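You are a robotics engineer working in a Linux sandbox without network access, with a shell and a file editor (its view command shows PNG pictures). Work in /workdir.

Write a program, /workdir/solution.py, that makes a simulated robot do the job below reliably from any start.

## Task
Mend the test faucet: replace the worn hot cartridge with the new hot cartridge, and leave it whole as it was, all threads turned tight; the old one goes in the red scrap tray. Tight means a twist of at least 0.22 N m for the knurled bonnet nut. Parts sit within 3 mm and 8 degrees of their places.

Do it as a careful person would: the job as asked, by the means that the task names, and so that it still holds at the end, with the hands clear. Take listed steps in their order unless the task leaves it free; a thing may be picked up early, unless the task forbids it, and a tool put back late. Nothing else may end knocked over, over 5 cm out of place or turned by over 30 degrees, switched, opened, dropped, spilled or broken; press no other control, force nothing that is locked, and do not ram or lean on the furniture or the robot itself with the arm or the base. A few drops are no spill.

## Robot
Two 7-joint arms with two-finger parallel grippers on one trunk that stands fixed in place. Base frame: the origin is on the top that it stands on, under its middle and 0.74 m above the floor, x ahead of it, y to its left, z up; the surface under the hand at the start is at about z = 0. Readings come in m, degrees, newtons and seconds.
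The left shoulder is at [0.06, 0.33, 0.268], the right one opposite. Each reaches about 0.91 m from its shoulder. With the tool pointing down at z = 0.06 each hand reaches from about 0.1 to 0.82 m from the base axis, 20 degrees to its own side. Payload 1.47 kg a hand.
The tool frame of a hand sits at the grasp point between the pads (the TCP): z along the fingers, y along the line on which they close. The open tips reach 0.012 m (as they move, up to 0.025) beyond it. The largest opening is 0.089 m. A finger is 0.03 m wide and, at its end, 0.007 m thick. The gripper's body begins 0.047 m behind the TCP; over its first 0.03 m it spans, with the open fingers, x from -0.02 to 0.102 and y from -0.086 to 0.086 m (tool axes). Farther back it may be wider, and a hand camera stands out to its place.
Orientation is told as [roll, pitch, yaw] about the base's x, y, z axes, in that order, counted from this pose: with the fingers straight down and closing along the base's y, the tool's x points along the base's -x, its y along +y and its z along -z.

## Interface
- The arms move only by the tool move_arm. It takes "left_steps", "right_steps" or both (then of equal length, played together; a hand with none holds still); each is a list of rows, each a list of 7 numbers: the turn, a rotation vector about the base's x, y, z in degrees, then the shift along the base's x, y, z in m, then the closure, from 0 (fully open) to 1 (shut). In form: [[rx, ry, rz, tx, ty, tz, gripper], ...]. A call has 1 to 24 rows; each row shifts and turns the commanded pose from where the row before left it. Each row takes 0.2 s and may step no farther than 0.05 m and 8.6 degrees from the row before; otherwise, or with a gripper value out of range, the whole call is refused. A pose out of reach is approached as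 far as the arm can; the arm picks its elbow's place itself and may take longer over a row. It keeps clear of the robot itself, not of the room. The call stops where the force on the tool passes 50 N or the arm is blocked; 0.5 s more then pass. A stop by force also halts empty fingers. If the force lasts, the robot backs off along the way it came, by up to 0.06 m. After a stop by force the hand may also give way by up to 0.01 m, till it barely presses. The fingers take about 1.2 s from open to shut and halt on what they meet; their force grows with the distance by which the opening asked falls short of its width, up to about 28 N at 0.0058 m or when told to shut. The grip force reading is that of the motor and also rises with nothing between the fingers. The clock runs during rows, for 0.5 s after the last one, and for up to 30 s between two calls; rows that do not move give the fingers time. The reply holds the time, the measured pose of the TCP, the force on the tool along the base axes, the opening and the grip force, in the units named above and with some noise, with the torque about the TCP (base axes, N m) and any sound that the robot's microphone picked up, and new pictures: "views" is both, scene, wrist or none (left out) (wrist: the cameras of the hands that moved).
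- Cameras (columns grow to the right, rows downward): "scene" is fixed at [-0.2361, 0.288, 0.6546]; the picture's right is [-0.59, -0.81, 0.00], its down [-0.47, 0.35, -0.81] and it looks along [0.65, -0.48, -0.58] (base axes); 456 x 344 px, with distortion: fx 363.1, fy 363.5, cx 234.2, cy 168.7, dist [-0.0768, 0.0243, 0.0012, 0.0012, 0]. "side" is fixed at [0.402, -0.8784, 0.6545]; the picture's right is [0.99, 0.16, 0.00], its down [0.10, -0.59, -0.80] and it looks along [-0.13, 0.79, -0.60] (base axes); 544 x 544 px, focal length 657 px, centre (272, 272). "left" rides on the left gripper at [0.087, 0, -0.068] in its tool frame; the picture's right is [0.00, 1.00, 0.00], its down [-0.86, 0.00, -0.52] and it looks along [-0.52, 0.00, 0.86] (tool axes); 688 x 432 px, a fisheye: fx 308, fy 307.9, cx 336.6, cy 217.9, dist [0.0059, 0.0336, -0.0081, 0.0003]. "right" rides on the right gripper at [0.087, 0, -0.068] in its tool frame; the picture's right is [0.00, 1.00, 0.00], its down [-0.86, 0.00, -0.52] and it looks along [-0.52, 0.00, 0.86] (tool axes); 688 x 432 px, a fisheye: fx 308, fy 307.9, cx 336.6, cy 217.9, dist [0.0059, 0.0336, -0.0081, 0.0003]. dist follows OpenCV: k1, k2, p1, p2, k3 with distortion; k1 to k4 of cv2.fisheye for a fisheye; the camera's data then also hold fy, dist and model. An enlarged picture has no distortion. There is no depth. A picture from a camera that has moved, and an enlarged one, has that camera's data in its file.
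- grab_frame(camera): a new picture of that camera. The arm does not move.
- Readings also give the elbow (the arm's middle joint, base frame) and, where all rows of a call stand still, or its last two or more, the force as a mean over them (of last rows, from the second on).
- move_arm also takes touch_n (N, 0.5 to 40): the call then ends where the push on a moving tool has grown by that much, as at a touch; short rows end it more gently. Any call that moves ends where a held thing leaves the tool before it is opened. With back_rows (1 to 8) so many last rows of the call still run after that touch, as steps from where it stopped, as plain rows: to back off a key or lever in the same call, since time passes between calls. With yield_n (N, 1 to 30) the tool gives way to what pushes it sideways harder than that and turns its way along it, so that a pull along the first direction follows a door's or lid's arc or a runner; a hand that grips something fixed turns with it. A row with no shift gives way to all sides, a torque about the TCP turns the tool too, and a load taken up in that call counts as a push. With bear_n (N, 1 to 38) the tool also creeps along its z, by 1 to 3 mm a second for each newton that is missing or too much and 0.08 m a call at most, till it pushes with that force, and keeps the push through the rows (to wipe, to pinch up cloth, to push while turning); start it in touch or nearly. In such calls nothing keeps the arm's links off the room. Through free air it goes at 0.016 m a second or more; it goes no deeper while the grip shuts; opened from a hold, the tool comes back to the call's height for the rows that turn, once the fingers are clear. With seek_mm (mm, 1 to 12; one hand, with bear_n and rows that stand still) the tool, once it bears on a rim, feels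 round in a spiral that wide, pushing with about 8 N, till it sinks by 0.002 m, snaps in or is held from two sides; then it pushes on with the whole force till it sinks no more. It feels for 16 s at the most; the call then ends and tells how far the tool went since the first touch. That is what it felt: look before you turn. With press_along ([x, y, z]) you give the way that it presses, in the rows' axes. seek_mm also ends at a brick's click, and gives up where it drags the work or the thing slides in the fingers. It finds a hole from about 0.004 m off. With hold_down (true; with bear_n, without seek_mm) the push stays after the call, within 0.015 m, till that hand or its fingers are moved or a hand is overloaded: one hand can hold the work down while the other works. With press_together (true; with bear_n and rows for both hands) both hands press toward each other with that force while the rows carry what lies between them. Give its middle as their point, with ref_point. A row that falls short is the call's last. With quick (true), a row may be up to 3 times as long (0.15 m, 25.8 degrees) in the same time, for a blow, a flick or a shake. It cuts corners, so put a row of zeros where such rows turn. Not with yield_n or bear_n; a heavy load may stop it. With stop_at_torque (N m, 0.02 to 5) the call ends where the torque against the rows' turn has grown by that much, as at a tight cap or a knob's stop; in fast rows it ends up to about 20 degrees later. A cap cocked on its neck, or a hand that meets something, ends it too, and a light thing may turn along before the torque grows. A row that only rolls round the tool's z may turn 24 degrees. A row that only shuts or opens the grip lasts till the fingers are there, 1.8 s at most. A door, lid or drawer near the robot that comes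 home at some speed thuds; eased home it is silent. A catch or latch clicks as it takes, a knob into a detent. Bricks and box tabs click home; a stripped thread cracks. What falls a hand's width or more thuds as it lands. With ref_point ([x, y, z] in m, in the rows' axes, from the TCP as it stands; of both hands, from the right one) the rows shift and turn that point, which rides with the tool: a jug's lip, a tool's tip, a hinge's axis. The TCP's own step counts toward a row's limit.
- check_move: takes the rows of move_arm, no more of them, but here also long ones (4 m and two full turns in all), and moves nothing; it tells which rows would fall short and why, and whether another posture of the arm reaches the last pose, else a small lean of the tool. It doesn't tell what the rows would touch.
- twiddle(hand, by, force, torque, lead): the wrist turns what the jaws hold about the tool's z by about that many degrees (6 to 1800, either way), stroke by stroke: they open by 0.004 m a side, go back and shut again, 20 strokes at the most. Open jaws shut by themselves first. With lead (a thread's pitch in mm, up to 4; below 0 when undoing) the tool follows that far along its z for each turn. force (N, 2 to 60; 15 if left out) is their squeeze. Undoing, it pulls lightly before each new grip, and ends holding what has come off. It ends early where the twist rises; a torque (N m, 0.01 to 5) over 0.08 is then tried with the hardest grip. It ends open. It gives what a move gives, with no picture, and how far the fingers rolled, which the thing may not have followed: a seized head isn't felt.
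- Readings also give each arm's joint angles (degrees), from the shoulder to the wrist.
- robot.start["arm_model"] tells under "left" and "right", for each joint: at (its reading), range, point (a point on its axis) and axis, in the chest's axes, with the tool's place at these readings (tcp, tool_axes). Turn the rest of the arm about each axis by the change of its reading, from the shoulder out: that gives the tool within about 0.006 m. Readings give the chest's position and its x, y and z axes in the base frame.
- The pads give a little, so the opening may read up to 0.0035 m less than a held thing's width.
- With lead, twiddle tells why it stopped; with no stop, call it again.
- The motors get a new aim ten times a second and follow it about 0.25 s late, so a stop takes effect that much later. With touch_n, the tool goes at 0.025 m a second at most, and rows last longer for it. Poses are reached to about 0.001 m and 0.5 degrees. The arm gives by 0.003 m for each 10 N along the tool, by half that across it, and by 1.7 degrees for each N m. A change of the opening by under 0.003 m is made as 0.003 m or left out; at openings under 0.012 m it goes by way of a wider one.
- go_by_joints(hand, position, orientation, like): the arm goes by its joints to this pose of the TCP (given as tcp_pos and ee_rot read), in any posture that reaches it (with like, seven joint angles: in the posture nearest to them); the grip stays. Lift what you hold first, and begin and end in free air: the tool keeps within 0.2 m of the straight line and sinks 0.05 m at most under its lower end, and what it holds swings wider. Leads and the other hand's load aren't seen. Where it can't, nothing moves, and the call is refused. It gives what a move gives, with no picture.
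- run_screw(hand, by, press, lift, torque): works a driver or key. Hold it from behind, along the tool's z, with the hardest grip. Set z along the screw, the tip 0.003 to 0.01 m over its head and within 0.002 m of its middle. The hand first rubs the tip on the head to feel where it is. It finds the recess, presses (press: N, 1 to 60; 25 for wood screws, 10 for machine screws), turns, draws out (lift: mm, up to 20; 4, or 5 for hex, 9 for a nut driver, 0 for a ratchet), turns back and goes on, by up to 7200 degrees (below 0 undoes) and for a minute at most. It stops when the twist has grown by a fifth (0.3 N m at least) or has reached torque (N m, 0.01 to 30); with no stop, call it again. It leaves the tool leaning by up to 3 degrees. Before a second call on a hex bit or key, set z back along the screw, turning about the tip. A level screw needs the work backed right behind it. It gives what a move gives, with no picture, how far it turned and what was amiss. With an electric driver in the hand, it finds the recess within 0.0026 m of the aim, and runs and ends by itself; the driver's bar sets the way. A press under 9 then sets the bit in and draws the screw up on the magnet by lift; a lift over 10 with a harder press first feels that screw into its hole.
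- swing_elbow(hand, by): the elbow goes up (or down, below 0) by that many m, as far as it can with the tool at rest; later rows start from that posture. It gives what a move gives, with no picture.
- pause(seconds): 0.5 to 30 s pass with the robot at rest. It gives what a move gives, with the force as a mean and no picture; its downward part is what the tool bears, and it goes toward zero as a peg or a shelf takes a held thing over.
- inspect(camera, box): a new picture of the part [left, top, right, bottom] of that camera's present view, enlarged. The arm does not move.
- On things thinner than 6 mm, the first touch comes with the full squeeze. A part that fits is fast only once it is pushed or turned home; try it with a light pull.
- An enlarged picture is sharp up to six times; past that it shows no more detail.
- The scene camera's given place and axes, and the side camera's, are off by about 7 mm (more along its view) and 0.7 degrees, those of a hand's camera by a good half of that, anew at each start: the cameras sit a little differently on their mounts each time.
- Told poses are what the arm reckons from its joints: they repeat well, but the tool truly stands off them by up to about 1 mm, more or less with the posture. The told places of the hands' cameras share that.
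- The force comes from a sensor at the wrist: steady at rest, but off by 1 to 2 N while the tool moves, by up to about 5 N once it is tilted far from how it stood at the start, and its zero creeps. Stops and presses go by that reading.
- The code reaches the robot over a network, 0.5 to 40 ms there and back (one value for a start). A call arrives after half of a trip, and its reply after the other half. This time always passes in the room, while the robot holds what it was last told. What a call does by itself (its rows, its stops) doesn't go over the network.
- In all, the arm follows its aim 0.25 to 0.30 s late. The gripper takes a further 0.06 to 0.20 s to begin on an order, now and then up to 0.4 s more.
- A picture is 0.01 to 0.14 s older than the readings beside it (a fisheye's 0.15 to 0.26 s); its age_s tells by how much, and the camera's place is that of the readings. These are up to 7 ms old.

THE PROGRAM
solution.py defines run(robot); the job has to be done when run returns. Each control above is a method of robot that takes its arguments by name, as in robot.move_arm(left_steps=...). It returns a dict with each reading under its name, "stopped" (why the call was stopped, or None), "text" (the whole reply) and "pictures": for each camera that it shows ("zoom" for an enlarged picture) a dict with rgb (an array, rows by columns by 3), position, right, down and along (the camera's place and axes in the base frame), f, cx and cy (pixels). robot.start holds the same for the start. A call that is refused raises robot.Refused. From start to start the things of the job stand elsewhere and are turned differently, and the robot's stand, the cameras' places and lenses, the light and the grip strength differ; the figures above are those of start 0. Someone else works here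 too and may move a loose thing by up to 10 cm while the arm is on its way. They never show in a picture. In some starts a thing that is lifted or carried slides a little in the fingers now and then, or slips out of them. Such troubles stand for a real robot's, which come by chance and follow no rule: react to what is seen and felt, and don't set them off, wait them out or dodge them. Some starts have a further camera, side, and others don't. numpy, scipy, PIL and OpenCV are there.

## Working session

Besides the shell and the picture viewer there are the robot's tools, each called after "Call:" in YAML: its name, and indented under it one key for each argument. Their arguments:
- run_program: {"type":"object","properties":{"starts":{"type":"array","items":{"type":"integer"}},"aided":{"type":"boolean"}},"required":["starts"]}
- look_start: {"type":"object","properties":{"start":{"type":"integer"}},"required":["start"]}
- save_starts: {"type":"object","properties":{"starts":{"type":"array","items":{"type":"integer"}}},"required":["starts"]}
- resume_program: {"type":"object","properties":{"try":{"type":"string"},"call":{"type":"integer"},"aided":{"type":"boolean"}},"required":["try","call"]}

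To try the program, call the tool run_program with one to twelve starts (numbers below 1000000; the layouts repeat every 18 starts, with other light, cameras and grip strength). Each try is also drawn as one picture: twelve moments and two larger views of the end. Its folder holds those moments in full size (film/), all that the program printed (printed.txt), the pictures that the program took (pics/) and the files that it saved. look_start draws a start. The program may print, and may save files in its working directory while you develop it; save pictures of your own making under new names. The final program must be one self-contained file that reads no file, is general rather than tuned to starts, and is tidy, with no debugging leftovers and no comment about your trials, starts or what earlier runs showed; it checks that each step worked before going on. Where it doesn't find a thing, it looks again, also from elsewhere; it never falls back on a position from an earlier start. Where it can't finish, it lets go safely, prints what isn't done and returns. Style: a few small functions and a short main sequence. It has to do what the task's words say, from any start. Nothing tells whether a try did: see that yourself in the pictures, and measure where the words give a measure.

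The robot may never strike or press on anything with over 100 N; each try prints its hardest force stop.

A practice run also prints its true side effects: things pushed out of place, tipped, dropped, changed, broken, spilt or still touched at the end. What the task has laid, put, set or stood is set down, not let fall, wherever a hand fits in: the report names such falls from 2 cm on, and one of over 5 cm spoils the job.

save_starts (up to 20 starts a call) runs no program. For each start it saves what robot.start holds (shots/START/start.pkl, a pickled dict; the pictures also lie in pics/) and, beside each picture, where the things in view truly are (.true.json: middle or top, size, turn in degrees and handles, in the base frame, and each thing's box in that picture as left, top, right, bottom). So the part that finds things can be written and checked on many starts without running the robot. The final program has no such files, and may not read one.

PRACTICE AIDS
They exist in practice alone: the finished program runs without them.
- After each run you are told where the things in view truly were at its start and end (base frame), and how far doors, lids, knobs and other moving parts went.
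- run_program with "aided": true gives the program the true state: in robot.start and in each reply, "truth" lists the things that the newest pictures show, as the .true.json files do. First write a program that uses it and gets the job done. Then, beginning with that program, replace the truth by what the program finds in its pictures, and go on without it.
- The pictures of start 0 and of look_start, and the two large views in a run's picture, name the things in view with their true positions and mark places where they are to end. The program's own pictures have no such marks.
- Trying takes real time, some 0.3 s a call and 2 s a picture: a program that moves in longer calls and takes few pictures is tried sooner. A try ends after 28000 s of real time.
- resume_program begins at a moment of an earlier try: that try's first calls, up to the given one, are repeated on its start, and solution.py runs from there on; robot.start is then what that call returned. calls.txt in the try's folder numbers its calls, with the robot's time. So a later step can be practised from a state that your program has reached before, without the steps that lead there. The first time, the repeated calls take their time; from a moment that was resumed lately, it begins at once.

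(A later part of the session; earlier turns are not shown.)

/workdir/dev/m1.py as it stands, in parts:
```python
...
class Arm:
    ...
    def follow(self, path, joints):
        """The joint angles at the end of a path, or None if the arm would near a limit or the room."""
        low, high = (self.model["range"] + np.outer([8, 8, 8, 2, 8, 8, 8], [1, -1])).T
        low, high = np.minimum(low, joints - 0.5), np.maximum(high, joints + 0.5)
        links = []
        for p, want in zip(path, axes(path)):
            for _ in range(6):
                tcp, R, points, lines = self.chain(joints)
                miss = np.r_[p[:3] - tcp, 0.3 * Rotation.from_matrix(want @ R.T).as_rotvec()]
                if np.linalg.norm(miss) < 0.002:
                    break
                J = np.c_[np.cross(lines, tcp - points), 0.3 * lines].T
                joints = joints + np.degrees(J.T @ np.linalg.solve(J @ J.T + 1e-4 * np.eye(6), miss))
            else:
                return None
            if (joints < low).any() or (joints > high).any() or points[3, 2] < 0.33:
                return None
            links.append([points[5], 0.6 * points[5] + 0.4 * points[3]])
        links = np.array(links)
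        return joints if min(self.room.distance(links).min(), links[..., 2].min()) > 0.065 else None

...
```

Call:
run_program:
  starts: [4,5,7,8]
  aided: true

```text
start 4: the program ran to its end; ended at 9 s after 26 calls; force stops 0; side effects: none; picture: runs/013_start4/film.png
truly, at the start (base frame, m): hot cartridge middle [0.158, -0.249, 0.028], turned -60.0 degrees; trim sleeve middle [0.212, 0.028, 0.048], turned -45.0 degrees; trim sleeve middle [0.354, -0.113, 0.048], turned -45.0 degrees; hot knob middle [0.212, 0.028, 0.092], turned -45.0 degrees; cold knob middle [0.354, -0.113, 0.092], turned -45.0 degrees; red scrap tray top [0.439, -0.283, 0.004], turned -45.0 degrees; leaflet middle [0.516, -0.023, 0.133], turned -43.0 degrees; red scrap tray middle [0.439, -0.283, 0.011], turned -45.0 degrees
truly, at the end (base frame, m): hot cartridge middle [0.158, -0.249, 0.028], turned -60.0 degrees; trim sleeve middle [0.212, 0.028, 0.048], turned -45.0 degrees; trim sleeve middle [0.354, -0.113, 0.048], turned -45.0 degrees; hot knob middle [0.212, 0.028, 0.092], turned -45.0 degrees; cold knob middle [0.354, -0.113, 0.092], turned -45.0 degrees; red scrap tray top [0.439, -0.283, 0.004], turned -45.0 degrees; leaflet middle [0.516, -0.023, 0.133], turned -43.0 degrees; red scrap tray middle [0.439, -0.283, 0.011], turned -45.0 degrees

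start 5: the program ran to its end; ended at 8 s after 26 calls; force stops 0; side effects: none; picture: runs/013_start5/film.png
truly, at the start (base frame, m): hot cartridge middle [0.031, -0.184, 0.028], turned 68.0 degrees; trim sleeve middle [0.27, -0.13, 0.048], turned -90.0 degrees; trim sleeve middle [0.27, -0.33, 0.048], turned -90.0 degrees; hot knob middle [0.27, -0.13, 0.092], turned -90.0 degrees; cold knob middle [0.27, -0.33, 0.092], turned -90.0 degrees; red scrap tray top [0.21, -0.51, 0.004], turned -90.0 degrees; leaflet middle [0.5, -0.362, 0.133], turned -94.0 degrees
truly, at the end (base frame, m): hot cartridge middle [0.031, -0.184, 0.028], turned 68.0 degrees; trim sleeve middle [0.27, -0.13, 0.048], turned -90.0 degrees; trim sleeve middle [0.27, -0.33, 0.048], turned -90.0 degrees; hot knob middle [0.27, -0.13, 0.092], turned -90.0 degrees; cold knob middle [0.27, -0.33, 0.092], turned -90.0 degrees; red scrap tray top [0.21, -0.51, 0.004], turned -90.0 degrees; leaflet middle [0.5, -0.362, 0.133], turned -94.0 degrees

start 7: the program ran to its end; ended at 9 s after 26 calls; force stops 0; side effects: none; picture: runs/013_start7/film.png
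truly, at the start (base frame, m): hot cartridge middle [0.088, -0.22, 0.028], turned 66.0 degrees; trim sleeve middle [0.27, -0.13, 0.048], turned -90.0 degrees; trim sleeve middle [0.27, -0.33, 0.048], turned -90.0 degrees; hot knob middle [0.27, -0.13, 0.092], turned -90.0 degrees; cold knob middle [0.27, -0.33, 0.092], turned -90.0 degrees; red scrap tray top [0.21, -0.51, 0.004], turned -90.0 degrees; leaflet middle [0.472, -0.332, 0.133], turned -95.0 degrees; red scrap tray middle [0.21, -0.51, 0.011], turned -90.0 degrees
truly, at the end (base frame, m): hot cartridge middle [0.088, -0.22, 0.028], turned 66.0 degrees; trim sleeve middle [0.27, -0.13, 0.048], turned -90.0 degrees; trim sleeve middle [0.27, -0.33, 0.048], turned -90.0 degrees; hot knob middle [0.27, -0.13, 0.092], turned -90.0 degrees; cold knob middle [0.27, -0.33, 0.092], turned -90.0 degrees; red scrap tray top [0.21, -0.51, 0.004], turned -90.0 degrees; leaflet middle [0.472, -0.332, 0.133], turned -95.0 degrees

start 8: the program ran to its end; ended at 9 s after 26 calls; force stops 0; side effects: none; picture: runs/013_start8/film.png
truly, at the start (base frame, m): hot cartridge middle [0.096, -0.204, 0.028], turned 9.0 degrees; trim sleeve middle [0.177, -0.007, 0.048], turned -45.0 degrees; trim sleeve middle [0.318, -0.148, 0.048], turned -45.0 degrees; hot knob middle [0.177, -0.007, 0.092], turned -45.0 degrees; cold knob middle [0.318, -0.148, 0.092], turned -45.0 degrees; red scrap tray top [0.403, -0.318, 0.004], turned -45.0 degrees; leaflet middle [0.493, 0.03, 0.133], turned -41.0 degrees; red scrap tray middle [0.403, -0.318, 0.011], turned -45.0 degrees
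truly, at the end (base frame, m): hot cartridge middle [0.096, -0.204, 0.028], turned 9.0 degrees; trim sleeve middle [0.177, -0.007, 0.048], turned -45.0 degrees; trim sleeve middle [0.318, -0.148, 0.048], turned -45.0 degrees; hot knob middle [0.177, -0.007, 0.092], turned -45.0 degrees; cold knob middle [0.318, -0.148, 0.092], turned -45.0 degrees; red scrap tray top [0.403, -0.318, 0.004], turned -45.0 degrees; red scrap tray middle [0.403, -0.318, 0.011], turned -45.0 degrees; leaflet middle [0.493, 0.03, 0.133], turned -41.0 degrees
```

```bash
cd /workdir && for s in 4 5 7 8; do echo == $s; cut -c1-230 runs/013_start$s/log.txt | sed 's/right hand would fall short/SHORT/; s/the arm would//; s/no clear posture reaches the last pose from here/NOPOSTURE/; s/degrees/d/g'; done
```

```text
== 4
start [-55.1 -32.5  28.4 117.4  14.9  91.8 149.8] bearing -13.835602468816791 cart bearing 39.60949168628203 0.12720538510613458
staged [   0.3204   -0.18      0.3005 -149.9      -0.    ] [ 11.7 -36.6  13.8 136.3   8.1  79.5  -8.7] [-0.0742, -0.3451, 0.5337] 
-20 180 n 9 clear 0.033 mine False every row is in reach
-20 150 n 9 clear 0.033 mine False every row is in reach
-20 210 n 9 clear 0.033 mine False every row is in reach
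-20 120 n 9 clear 0.033 mine False every row is in reach
-20 240 n 10 clear 0.033 mine False every row is in reach
-30 180 n 8 clear 0.033 mine True every row is in reach
-30 150 n 8 clear 0.033 mine True every row is in reach
-30 210 n 9 clear 0.033 mine True every row is in reach
-30 120 n 9 clear 0.033 mine False every row is in reach
-30 240 n 10 clear 0.033 mine False every row is in reach
-40 180 n 9 clear 0.033 mine True every row is in reach
-40 150 n 9 clear 0.033 mine True every row is in reach
-40 210 n 9 clear 0.033 mine True every row is in reach
-40 120 n 10 clear 0.033 mine True every row is in reach
-40 240 n 11 clear 0.033 mine True every row is in reach
30 40 n 13 clear 0.019 mine False every row is in reach
30 -40 n 14 clear 0.018 mine True every row is in reach
30 70 n 12 clear 0.031 mine False every row is in reach
30 -70 n 13 clear 0.031 mine False every row is in reach
40 40 n 13 clear 0.031 mine False every row is in reach
40 -40 n 14 clear 0.031 mine True every row is in reach
40 70 n 12 clear 0.033 mine False every row is in reach
40 -70 n 13 clear 0.033 mine True every row is in reach
== 5
start [-70.2 -17.6  39.  101.4  11.   92.4 147.9] bearing -21.859510740890737 cart bearing 101.23444400714209 0.14885227576359056
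staged [   0.3185   -0.1801    0.3003 -149.9002    0.1   ] [ -1.  -39.6  22.8 136.3  14.4  81.2 -15.3] [-0.089, -0.3071, 0.5251] 
-20 180 n 12 clear -0.007 mine True every row is in reach
-20 150 n 11 clear 0.014 mine True every row is in reach
-20 210 n 12 clear 0.003 mine True every row is in reach
-20 120 n 11 clear 0.033 mine True every row is in reach
-20 240 n 13 clear 0.033 mine True every row is in reach
-30 180 n 12 clear -0.028 mine False SHORT: row 7, 8, 9, 10, 11, 12 (row 7:  meet the robot's body; short by 0.025 m and 0.0 d; another posture of the arm reaches the last pose)
-30 150 n 11 clear -0.000 mine True every row is in reach
-30 210 n 12 clear -0.050 mine True SHORT: row 5, 6, 7, 8, 9, 10, 11, 12 (row 5:  meet the robot's body; short by 0.004 m and 1.0 d; another posture of the arm reaches the last pose)
-30 120 n 10 clear 0.033 mine True every row is in reach
-30 240 n 13 clear 0.017 mine True every row is in reach
-40 180 n 12 clear -0.045 mine False SHORT: row 6, 7, 8, 9, 10, 11, 12 (row 6:  meet the robot's body; short by 0.015 m and 4.0 d; NOPOSTURE; it does 
-40 150 n 11 clear -0.013 mine True every row is in reach
-40 210 n 13 clear -0.052 mine False SHORT: row 6, 7, 8, 9, 10, 11, 12, 13 (row 6:  meet the robot's body; short by 0.026 m and 7.0 d; another posture of the arm reaches the last pose)
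-40 120 n 10 clear 0.033 mine True every row is in reach
-40 240 n 13 clear -0.004 mine True every row is in reach
30 40 n 13 clear -0.018 mine False every row is in reach
30 -40 n 14 clear 0.033 mine False every row is in reach
30 70 n 13 clear 0.033 mine False every row is in reach
30 -70 n 16 clear 0.033 mine False SHORT: row 13, 14, 15, 16 (row 13:  meet the robot's body; short by 0.019 m and 0.0 d; another posture of the arm reaches the last pose)
40 40 n 13 clear -0.020 mine False SHORT: row 7 (row 7:  meet the robot's body; short by 0.042 m and 9.0 d; another posture of the arm reaches the last pose)
40 -40 n 14 clear 0.033 mine False every row is in reach
40 70 n 13 clear 0.033 mine False every row is in reach
40 -70 n 16 clear 0.033 mine False SHORT: row 16 (row 16:  meet the robot's body; short by 0.017 m and 0.0 d; another posture of the arm reaches the last pose)
== 7
start [-52.3 -31.3  15.4 114.1   8.   96.3 141.7] bearing -28.83349702110168 cart bearing 75.75540916126732 0.1133861543575758
staged [   0.3191   -0.1791    0.2985 -150.1997   -0.1   ] [ 17.5 -36.    9.7 136.7   5.6  79.   -5.5] [-0.067, -0.3611, 0.535] 
-20 180 n 10 clear 0.026 mine False every row is in reach
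-20 150 n 10 clear 0.027 mine False every row is in reach
-20 210 n 11 clear 0.027 mine False every row is in reach
-20 120 n 10 clear 0.021 mine False SHORT: row 10 (row 10:  meet the robot's body; short by 0.004 m and 0.0 d; NOPOSTURE; it does with the tool turned
-20 240 n 12 clear 0.021 mine False every row is in reach
-30 180 n 10 clear 0.033 mine True every row is in reach
-30 150 n 9 clear 0.028 mine True every row is in reach
-30 210 n 11 clear 0.018 mine True every row is in reach
-30 120 n 9 clear 0.026 mine False every row is in reach
-30 240 n 12 clear 0.003 mine False every row is in reach
-40 180 n 10 clear 0.033 mine True every row is in reach
-40 150 n 9 clear 0.027 mine True every row is in reach
-40 210 n 11 clear -0.011 mine True every row is in reach
-40 120 n 9 clear 0.026 mine True every row is in reach
-40 240 n 12 clear -0.043 mine True SHORT: row 6, 7, 8, 9, 10, 11, 12 (row 6:  meet the robot's body; short by 0.038 m and 13.0 d; another posture of the arm reaches the last pose)
30 40 n 11 clear 0.005 mine False every row is in reach
30 -40 n 15 clear 0.005 mine False SHORT: row 13, 14, 15 (row 13:  meet the robot's body; short by 0.032 m and 0.0 d; another posture of the arm reaches the last pose)
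30 70 n 12 clear 0.019 mine False SHORT: row 12 (row 12:  meet the robot's body; short by 0.007 m and 0.0 d; NOPOSTURE; it does with the tool turned b
30 -70 n 14 clear 0.019 mine False SHORT: row 14 (row 14:  meet the robot's body; short by 0.01 m and 0.0 d; NOPOSTURE; it does with the tool turned b
40 40 n 12 clear -0.027 mine False SHORT: row 7, 8, 9, 10, 11, 12 (row 7:  meet the robot's body; short by 0.032 m and 0.0 d; another posture of the arm reaches the last pose)
40 -40 n 15 clear 0.018 mine True every row is in reach
40 70 n 12 clear -0.001 mine False SHORT: row 12 (row 12:  meet the robot's body; short by 0.01 m and 0.0 d; NOPOSTURE; it does with the tool turned b
40 -70 n 15 clear 0.024 mine True SHORT: row 15 (row 15:  meet the robot's body; short by 0.008 m and 0.0 d; NOPOSTURE; it does with the tool turned b
== 8
start [-58.2 -29.4  29.  121.6  13.8  84.8 146.2] bearing -19.692345552939827 cart bearing 74.08466168708313 0.13091837151446703
staged [   0.3197   -0.1806    0.3    -149.7      -0.    ] [ 10.3 -37.   14.8 136.5   8.8  79.7  -9.7] [-0.0759, -0.341, 0.5331] 
-20 180 n 10 clear 0.033 mine False every row is in reach
-20 150 n 10 clear 0.033 mine False every row is in reach
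-20 210 n 11 clear 0.028 mine False every row is in reach
-20 120 n 9 clear 0.033 mine False every row is in reach
-20 240 n 12 clear 0.028 mine False every row is in reach
-30 180 n 10 clear 0.033 mine True every row is in reach
-30 150 n 9 clear 0.033 mine True every row is in reach
-30 210 n 11 clear 0.004 mine True every row is in reach
-30 120 n 9 clear 0.033 mine True every row is in reach
-30 240 n 12 clear -0.009 mine True every row is in reach
-40 180 n 10 clear 0.033 mine True every row is in reach
-40 150 n 9 clear 0.033 mine True every row is in reach
-40 210 n 11 clear -0.024 mine True every row is in reach
-40 120 n 9 clear 0.033 mine True every row is in reach
-40 240 n 12 clear -0.066 mine False SHORT: row 6, 7, 8, 9, 10, 11, 12 (row 6:  meet the robot's body; short by 0.035 m and 12.0 d; another posture of the arm reaches the last pose)
30 40 n 12 clear 0.020 mine False every row is in reach
30 -40 n 15 clear 0.022 mine False every row is in reach
30 70 n 12 clear 0.005 mine False every row is in reach
30 -70 n 14 clear 0.033 mine False every row is in reach
40 40 n 12 clear -0.017 mine False every row is in reach
40 -40 n 16 clear 0.033 mine False every row is in reach
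40 70 n 12 clear -0.026 mine False SHORT: row 6, 11, 12 (row 6:  meet the robot's body; short by 0.018 m and 4.0 d; another posture of the arm reaches the last pose)
40 -70 n 14 clear 0.033 mine True every row is in reach
```

```bash
cd /workdir && grep -v "^ *$" runs/012_start2/printed.txt | sed -E 's/ T \[[^]]*\]//; s/ e0\.[0-9]+ / /' | cut -c1-150 | sed -n '1,45p;150,215p'
```

```text
  r  t=5.4 [0.319, -0.3294, 0.3797, -179.8002, 0.1] F [-0.1, 0.0, -0.2] w 0.0888 j [-6, -41, 3, 127, 2, 94, -3] []
  l jaws t=7.0 [0.3474, 0.3058, 0.4012, 0.0, 0.0] F [0.0, -0.1, 0.0] w 0.0607 j [68, -48, -34, 117, -25, 104, -143] []
  l  t=12.4 [0.4339, 0.2286, 0.4007, -173.6, -0.3] F [-0.1, 0.1, 0.2] w 0.0607 j [28, -16, -11, 105, -3, 91, 24] []
  l  t=15.9 [0.4515, 0.2126, 0.1546, -135.1007, -0.2] F [-0.2, 0.2, -0.1] w 0.0607 j [26, -6, -9, 136, -1, 50, 62] []
  l  t=17.1 [0.4515, 0.2128, 0.1134, -135.1002, -0.1] F [0.1, -0.1, 0.2] w 0.0607 j [25, -1, -9, 139, 0, 42, 62] []
  l settle t=17.9 [0.453, 0.2119, 0.1128, -135.1002, -0.1] F [-0.1, 0.2, 0.1] w 0.0607 j [25, -1, -9, 139, 0, 42, 62] []
  l  t=18.8 [0.4531, 0.2121, 0.1023, -135.1002, -0.1] F [0.0, 0.2, 0.1] w 0.0607 j [25, 0, -9, 139, 0, 40, 62] []
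  l jaws t=20.4 [0.4527, 0.2124, 0.103, -135.0997, 0.1] F [-0.1, 0.3, 0.2] w 0.0456 j [25, 0, -9, 139, 0, 40, 62] []
  l  t=21.8 [0.4533, 0.2125, 0.1106, -135.1, 0.0] F [-0.3, 0.3, -0.7] w 0.0456 j [25, -1, -8, 139, 0, 42, 62] ['heard: pop']
  l  t=23.3 [0.4527, 0.2128, 0.1508, -135.1, 0.0] F [0.0, 0.3, -0.6] w 0.0456 j [25, -5, -8, 136, -1, 49, 62] []
TRUTH lifted knob [0.453, 0.212, 0.14] -135.0 0 in hand [-0.4  0.8 10.8] dyaw 0.1
  l  t=25.9 [0.3675, 0.298, 0.0651, -135.1, 0.0] F [0.1, 0.3, -0.6] w 0.0456 j [21, -12, -16, 161, -7, 31, 56] []
TRUTH carried knob [0.367, 0.298, 0.055] -135.0 0 in hand [-0.4 -0.3 10.1] dyaw 0.1
  l  t=26.9 [0.3681, 0.2976, 0.0309, -135.1, 0.0] F [-0.1, 0.3, -0.3] w 0.0456 j [22, -4, -16, 162, -3, 23, 53] []
  l  t=28.4 [0.3689, 0.2973, 0.0262, -135.1, 0.0] F [-0.1, 0.1, 0.6] w 0.0456 j [22, -3, -16, 161, -3, 22, 53] ['stopped in row 5 (left hand): the for
  l jaws t=29.8 [0.3679, 0.2974, 0.0261, -135.1, 0.0] F [0.0, 0.3, 0.2] w 0.0653 j [22, -3, -16, 162, -3, 22, 53] []
  l  t=30.9 [0.3675, 0.2976, 0.0859, -135.0998, 0.1] F [-0.3, 0.0, -0.1] w 0.0653 j [20, -17, -15, 160, -7, 36, 56] []
  l jaws t=32.1 [0.3675, 0.2975, 0.0861, -135.0998, 0.1] F [0.0, 0.3, 0.1] w 0.0593 j [20, -17, -15, 160, -7, 36, 56] []
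  l  t=34.7 [0.4525, 0.2116, 0.1549, -135.0997, 0.1] F [0.0, 0.2, 0.1] w 0.0593 j [24, -6, -8, 136, -1, 50, 63] []
  l  t=36.2 [0.4521, 0.2116, 0.0728, -135.1, 0.0] F [0.2, 0.3, 0.2] w 0.0593 j [24, 4, -7, 141, 1, 35, 61] []
  l settle t=37.0 [0.453, 0.2117, 0.0726, -135.0998, 0.1] F [0.2, 0.5, 0.0] w 0.0593 j [24, 4, -7, 141, 1, 35, 61] []
  l settle t=37.8 [0.4529, 0.213, 0.0738, -135.0998, 0.1] F [0.1, 0.2, -0.1] w 0.0593 j [24, 4, -7, 141, 1, 35, 61] []
  l settle t=38.5 [0.4538, 0.2111, 0.0723, -135.0998, 0.1] F [-0.1, 0.5, 0.0] w 0.0593 j [24, 5, -7, 140, 1, 35, 61] []
  l  t=39.5 [0.4535, 0.2115, 0.0629, -135.0998, 0.1] F [0.1, 0.3, 0.1] w 0.0593 j [24, 6, -7, 141, 1, 33, 61] []
  l jaws t=41.1 [0.4535, 0.2114, 0.0629, -135.0997, 0.1] F [0.1, 0.4, 0.4] w 0.0461 j [24, 6, -7, 141, 1, 33, 61] []
  l  t=42.6 [0.4533, 0.2115, 0.0705, -135.0998, 0.1] F [0.0, 0.4, -0.6] w 0.0461 j [24, 5, -7, 141, 1, 35, 61] []
  l  t=45.0 [0.4537, 0.2111, 0.158, -135.0998, 0.1] F [0.0, 0.2, -0.5] w 0.0461 j [24, -6, -7, 136, -1, 50, 63] []
TRUTH lifted sleeve [0.454, 0.211, 0.143] -135.0 0 in hand [ 0.1  0.3 15. ] dyaw 0.1
  l  t=48.0 [0.4249, 0.3809, 0.0725, -135.1, -0.0] F [-0.2, 0.5, -0.4] w 0.0461 j [16, -3, -24, 149, -2, 33, 39] []
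TRUTH carried sleeve [0.425, 0.381, 0.057] -135.0 0 in hand [ 0.1  0.  15.5] dyaw 0.1
  l  t=49.0 [0.4259, 0.3813, 0.0374, -135.1, -0.0] F [0.0, 0.1, -0.2] w 0.0461 j [16, 4, -23, 150, 3, 26, 35] []
  l  t=50.5 [0.4259, 0.3808, 0.033, -135.0998, 0.1] F [0.3, 0.5, 0.4] w 0.0461 j [16, 5, -23, 150, 4, 26, 34] ['stopped in row 5 (left hand): the forc
  l jaws t=51.9 [0.4259, 0.3809, 0.0329, -135.0998, 0.1] F [0.0, 0.3, 0.1] w 0.0631 j [16, 5, -23, 150, 4, 26, 34] []
  l  t=53.1 [0.4249, 0.3806, 0.0929, -135.0997, 0.2] F [0.0, 0.4, -0.2] w 0.0631 j [15, -6, -23, 148, -4, 37, 40] []
  l jaws t=54.4 [0.4252, 0.3807, 0.0931, -135.0997, 0.2] F [0.1, 0.4, -0.3] w 0.0533 j [15, -6, -23, 148, -4, 37, 40] []
  l  t=57.8 [0.4521, 0.2123, 0.1548, -179.9, -0.3] F [-0.1, 0.2, -0.1] w 0.0533 j [28, -6, -11, 136, -1, 50, 18] []
  l  t=59.3 [0.4528, 0.2125, 0.0789, -179.9, -0.2] F [0.1, 0.1, 0.1] w 0.0533 j [27, 4, -11, 140, 1, 36, 16] []
  l settle t=60.1 [0.4526, 0.2109, 0.0787, -179.9, -0.2] F [-0.1, 0.3, 0.0] w 0.0533 j [28, 4, -11, 140, 1, 36, 16] []
  l settle t=60.9 [0.4537, 0.2123, 0.0788, -179.9, -0.2] F [0.0, 0.2, 0.0] w 0.0533 j [27, 4, -11, 140, 1, 36, 16] []
  l settle t=61.6 [0.4526, 0.2121, 0.0799, -179.9, -0.2] F [-0.2, 0.3, -0.2] w 0.0533 j [27, 3, -11, 140, 1, 36, 16] []
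  l  t=62.6 [0.4527, 0.2124, 0.0692, -179.9, -0.2] F [-0.1, 0.1, -0.1] w 0.0533 j [27, 5, -10, 141, 2, 34, 16] []
  l jaws t=64.1 [0.4526, 0.2123, 0.0692, -179.9, -0.2] F [-0.2, 0.1, -0.1] w 0.0389 j [27, 5, -10, 141, 2, 34, 16] []
  l  t=66.7 [0.4519, 0.2127, 0.0697, -59.4, -0.1] F [-3.2, 0.1, 1.0] w 0.0389 j [33, 5, -16, 141, 2, 34, 136] []
  l jaws t=67.9 [0.4528, 0.2128, 0.0698, -59.9, 0.0] F [-0.1, 0.2, -0.1] w 0.0485 j [32, 5, -16, 141, 2, 34, 135] []
  l  t=69.6 [0.4525, 0.2119, 0.0699, -180.1, -0.1] F [0.1, 0.3, -0.2] w 0.0485 j [24, 5, -8, 141, 1, 34, 16] []
TRUTH touched new [0.453, 0.212, 0.062] 44.0 0 in hand [-1.   0.3 22.4] dyaw 179.3
  l jaws t=210.8 [0.4534, 0.2127, 0.0844, -135.2995, 0.3] F [0.0, 0.1, -0.3] w 0.0276 j [1, 3, 16, 140, -2, 37, 63] []
  l  t=212.1 [0.4526, 0.2118, 0.16, -135.2, 0.4] F [-0.2, 0.2, -0.4] w 0.0276 j [1, -6, 16, 136, 2, 50, 60] []
TRUTH fitted new [0.453, 0.212, 0.062] 44.0 0 in hand [-0.3  0.1 98. ] dyaw 179.2
  l jaws t=213.7 [0.4527, 0.2118, 0.16, -135.2, 0.4] F [-0.2, 0.1, -0.3] w 0.0576 j [1, -6, 16, 136, 2, 50, 60] []
  l  t=216.5 [0.5949, 0.3245, 0.0964, -135.1, 0.0] F [0.2, -0.2, -0.1] w 0.0576 j [-6, 22, 7, 112, -4, 47, 48] []
TRUTH above nut [0.596, 0.324, 0.009] -132.0 0 in hand [ 0.4  1.1 87.4] dyaw 3.1
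  l  t=217.7 [0.5943, 0.3244, 0.0464, -135.0, 0.0] F [-0.1, 0.1, 0.0] w 0.0576 j [-5, 27, 6, 113, -4, 40, 49] []
  l settle t=218.4 [0.595, 0.3248, 0.0478, -135.0002, 0.1] F [-0.3, 0.1, -0.4] w 0.0576 j [-5, 27, 6, 113, -4, 40, 48] []
  l settle t=219.2 [0.5941, 0.3247, 0.0465, -135.0002, 0.1] F [0.0, 0.2, -0.2] w 0.0576 j [-5, 27, 6, 113, -4, 40, 49] []
  l settle t=220.0 [0.595, 0.3257, 0.0463, -135.0002, 0.1] F [-0.1, 0.2, -0.1] w 0.0576 j [-5, 27, 6, 113, -4, 40, 48] []
  l  t=221.3 [0.5949, 0.3254, 0.027, -135.0002, 0.1] F [0.0, -0.1, -0.4] w 0.0576 j [-5, 29, 6, 113, -5, 38, 49] []
TRUTH down nut [0.596, 0.324, 0.009] -132.0 0 in hand [-0.2  1.7 18. ] dyaw 3.0
  l jaws t=222.9 [0.595, 0.3253, 0.0273, -135.0002, 0.1] F [-0.1, 0.0, -0.1] w 0.0379 j [-5, 29, 6, 113, -5, 38, 49] []
  l  t=224.5 [0.5955, 0.3259, 0.0673, -135.0002, 0.1] F [0.0, 0.2, -1.2] w 0.0379 j [-5, 25, 6, 113, -4, 43, 48] []
TRUTH picked nut [0.595, 0.326, 0.049] -133.0 0 in hand [-0.3 -0.5 18.3] dyaw 2.0
  l  t=227.9 [0.4525, 0.2125, 0.1516, -59.7, -0.0] F [0.1, 0.3, -1.2] w 0.0379 j [6, -6, 10, 136, 1, 49, 136] []
TRUTH carried nut [0.453, 0.212, 0.133] -58.0 0 in hand [-0.7  0.1 18.6] dyaw 1.7
  l  t=228.9 [0.453, 0.2124, 0.1216, -59.7998, -0.1] F [0.3, 0.1, -1.0] w 0.0379 j [6, -2, 10, 139, 0, 43, 136] []
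  l settle t=229.6 [0.4527, 0.2124, 0.1208, -59.8, -0.0] F [0.2, 0.0, -0.9] w 0.0379 j [6, -2, 10, 139, 0, 43, 136] []
  l settle t=230.4 [0.4526, 0.2115, 0.1205, -59.8, -0.0] F [0.1, 0.0, -0.9] w 0.0379 j [6, -2, 10, 139, 0, 43, 137] []
  l settle t=231.2 [0.4536, 0.2119, 0.121, -59.8, -0.0] F [-0.1, -0.1, -0.9] w 0.0379 j [6, -2, 10, 138, 0, 44, 136] []
  l  t=234.8 [0.4529, 0.2122, 0.0805, -59.7998, -0.1] F [0.0, 0.0, -1.0] w 0.0379 j [6, 3, 10, 141, -1, 36, 138] ['stopped in row 16 (left hand): the 
GAP nut 0.011499999999999996
TRUTH touched nut [0.454, 0.212, 0.062] -58.0 1 in hand [-0.7  0.8 18.5] dyaw 1.8
  l  t=238.4 [0.4534, 0.2121, 0.0808, -179.4997, -0.1] F [0.1, 0.3, -1.1] w 0.0379 j [2, 3, 14, 140, -1, 36, 18] []
  l jaws t=239.6 [0.4533, 0.2121, 0.0807, -179.4998, -0.1] F [0.0, 0.1, -0.3] w 0.048 j [2, 3, 14, 140, -1, 36, 18] []
  l  t=241.6 [0.4536, 0.2122, 0.0734, -59.6, -0.0] F [0.0, 0.0, -0.2] w 0.048 j [8, 4, 8, 141, -1, 35, 138] []
  l settle t=242.3 [0.4536, 0.212, 0.0733, -59.8, -0.0] F [0.1, -0.1, -0.2] w 0.048 j [8, 4, 8, 141, -1, 35, 138] []
  l settle t=243.1 [0.4522, 0.2115, 0.0733, -59.8, -0.0] F [0.0, -0.1, -0.1] w 0.0485 j [8, 4, 8, 141, -1, 35, 138] []
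  l settle t=243.8 [0.4535, 0.212, 0.0726, -59.8, -0.0] F [0.0, -0.1, -0.1] w 0.048 j [8, 5, 8, 141, -1, 35, 138] []
  l jaws t=245.4 [0.4523, 0.2116, 0.0721, -59.9998, 0.1] F [-1.8, -1.8, 0.5] w 0.0377 j [8, 4, 8, 141, -1, 35, 138] []
  l  t=249.0 [0.4517, 0.2119, 0.0718, -179.6002, -0.1] F [-3.7, -0.8, -0.2] w 0.0377 j [3, 4, 14, 141, -2, 35, 19] []
  l jaws t=250.1 [0.4536, 0.212, 0.0728, -179.6002, -0.1] F [0.1, 0.1, -0.3] w 0.048 j [3, 5, 14, 140, -2, 35, 19] []
  l  t=251.9 [0.4534, 0.2123, 0.0728, -59.5005, 0.3] F [0.2, 0.1, -0.3] w 0.048 j [10, 4, 7, 141, -2, 35, 138] []
  l settle t=252.7 [0.4533, 0.2123, 0.0727, -59.8005, 0.3] F [0.3, 0.1, -0.2] w 0.048 j [10, 4, 7, 141, -2, 35, 138] []
  l settle t=253.4 [0.4524, 0.2111, 0.0725, -59.8005, 0.3] F [0.1, 0.2, -0.2] w 0.048 j [10, 4, 7, 141, -2, 35, 138] []
  l settle t=254.2 [0.4529, 0.2126, 0.0725, -59.8005, 0.3] F [0.1, 0.0, -0.2] w 0.048 j [10, 4, 7, 141, -2, 35, 138] []
  l jaws t=255.8 [0.452, 0.2121, 0.0723, -59.8, 0.4] F [-2.0, -1.3, 0.4] w 0.0377 j [10, 4, 7, 141, -1, 35, 138] []
  l  t=260.2 [0.4519, 0.2122, 0.0718, -179.6002, -0.1] F [-2.9, -0.7, 1.0] w 0.0377 j [4, 5, 13, 141, -2, 35, 19] []
  l jaws t=261.6 [0.4529, 0.213, 0.0717, -179.7002, -0.1] F [0.2, -0.1, -0.3] w 0.048 j [4, 5, 13, 141, -2, 35, 18] []
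  l  t=263.3 [0.4533, 0.2129, 0.072, -59.6003, 0.2] F [0.3, 0.5, -0.2] w 0.048 j [10, 4, 6, 141, -1, 35, 138] []
  l settle t=264.1 [0.4522, 0.2114, 0.072, -59.8005, 0.3] F [0.1, 0.3, -0.1] w 0.048 j [11, 4, 6, 141, -1, 35, 138] []
  l settle t=264.9 [0.4533, 0.2126, 0.0719, -59.8005, 0.3] F [0.1, 0.0, -0.2] w 0.048 j [10, 5, 6, 141, -1, 35, 138] []
  l settle t=265.6 [0.4536, 0.2117, 0.0719, -59.9005, 0.3] F [0.0, 0.1, -0.3] w 0.048 j [11, 5, 6, 140, -1, 35, 138] []
  l jaws t=267.2 [0.4525, 0.2111, 0.0717, -59.9, 0.4] F [-2.6, -0.3, 1.1] w 0.0377 j [11, 5, 6, 140, -1, 35, 138] []
  l  t=270.8 [0.4513, 0.2118, 0.0715, -179.5, -0.0] F [-4.6, -0.6, -0.2] w 0.0377 j [5, 4, 12, 141, -2, 35, 19] []
  l jaws t=272.3 [0.4513, 0.2118, 0.0714, -179.5, -0.0] F [0.2, 0.0, -0.1] w 0.048 j [5, 4, 12, 141, -2, 34, 19] []
  l  t=274.1 [0.453, 0.2114, 0.0723, -59.7, 0.0] F [0.2, 0.1, -0.4] w 0.048 j [11, 5, 5, 141, -1, 35, 138] []
  l settle t=274.9 [0.4527, 0.2125, 0.0707, -59.8998, 0.1] F [0.3, 0.2, -0.2] w 0.048 j [11, 5, 5, 141, -1, 35, 137] []
  l settle t=275.6 [0.4537, 0.2116, 0.072, -59.8998, 0.1] F [0.2, 0.2, -0.2] w 0.048 j [11, 5, 5, 140, -1, 35, 137] []
  l settle t=276.4 [0.4528, 0.2127, 0.072, -59.8998, 0.1] F [0.4, 0.3, -0.1] w 0.048 j [11, 4, 5, 141, -1, 35, 137] []
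  l jaws t=278.0 [0.4521, 0.2121, 0.072, -59.4997, 0.1] F [-2.6, -0.2, 1.2] w 0.0377 j [11, 4, 5, 141, -1, 35, 138] []
  l  t=281.5 [0.4523, 0.212, 0.0715, -179.7007, -0.2] F [-3.4, -1.0, 1.0] w 0.0377 j [5, 5, 11, 141, -2, 35, 18] []
  l jaws t=282.7 [0.453, 0.2125, 0.0716, -179.6995, -0.1] F [0.1, 0.1, -0.4] w 0.048 j [5, 5, 11, 141, -1, 35, 18] []
  l  t=284.4 [0.4528, 0.2122, 0.0714, -59.4, 0.0] F [0.1, 0.1, -0.2] w 0.048 j [12, 5, 5, 141, -1, 35, 138] []
  l settle t=285.2 [0.4527, 0.2122, 0.0713, -59.6, 0.0] F [0.0, 0.0, 0.0] w 0.048 j [12, 5, 5, 141, -1, 35, 138] []
  l settle t=286.0 [0.4527, 0.2122, 0.0713, -59.7, 0.0] F [0.1, 0.2, -0.2] w 0.048 j [12, 5, 5, 141, -1, 35, 138] []
  l settle t=286.7 [0.4539, 0.2121, 0.0704, -59.6, 0.0] F [0.1, 0.2, -0.1] w 0.048 j [12, 5, 5, 141, -1, 34, 138] []
  l jaws t=288.3 [0.4524, 0.2113, 0.0699, -59.7, 0.0] F [-2.5, -0.5, -0.2] w 0.0377 j [12, 5, 5, 141, -1, 34, 138] []
  l  t=291.9 [0.4516, 0.2118, 0.0694, -179.7003, -0.2] F [-5.2, 1.7, -0.2] w 0.0377 j [6, 5, 11, 141, -2, 35, 18] []
  l jaws t=293.4 [0.4516, 0.2118, 0.0694, -179.8003, -0.2] F [0.1, 0.2, -0.1] w 0.048 j [6, 5, 11, 141, -2, 35, 18] []
  l  t=295.3 [0.4538, 0.2115, 0.0704, -59.6003, 0.2] F [0.3, 0.3, -0.4] w 0.048 j [13, 5, 4, 140, -1, 35, 138] []
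  l settle t=296.1 [0.4528, 0.2123, 0.0702, -59.6002, 0.1] F [0.2, 0.2, -0.3] w 0.048 j [13, 5, 4, 141, -1, 34, 138] []
  l settle t=296.8 [0.4529, 0.2112, 0.0715, -59.7003, 0.2] F [0.2, 0.2, -0.2] w 0.048 j [13, 5, 4, 141, -1, 35, 138] []
  l settle t=297.6 [0.4531, 0.2125, 0.0704, -59.6003, 0.2] F [0.1, 0.1, -0.4] w 0.048 j [13, 5, 4, 141, -1, 34, 138] []
```

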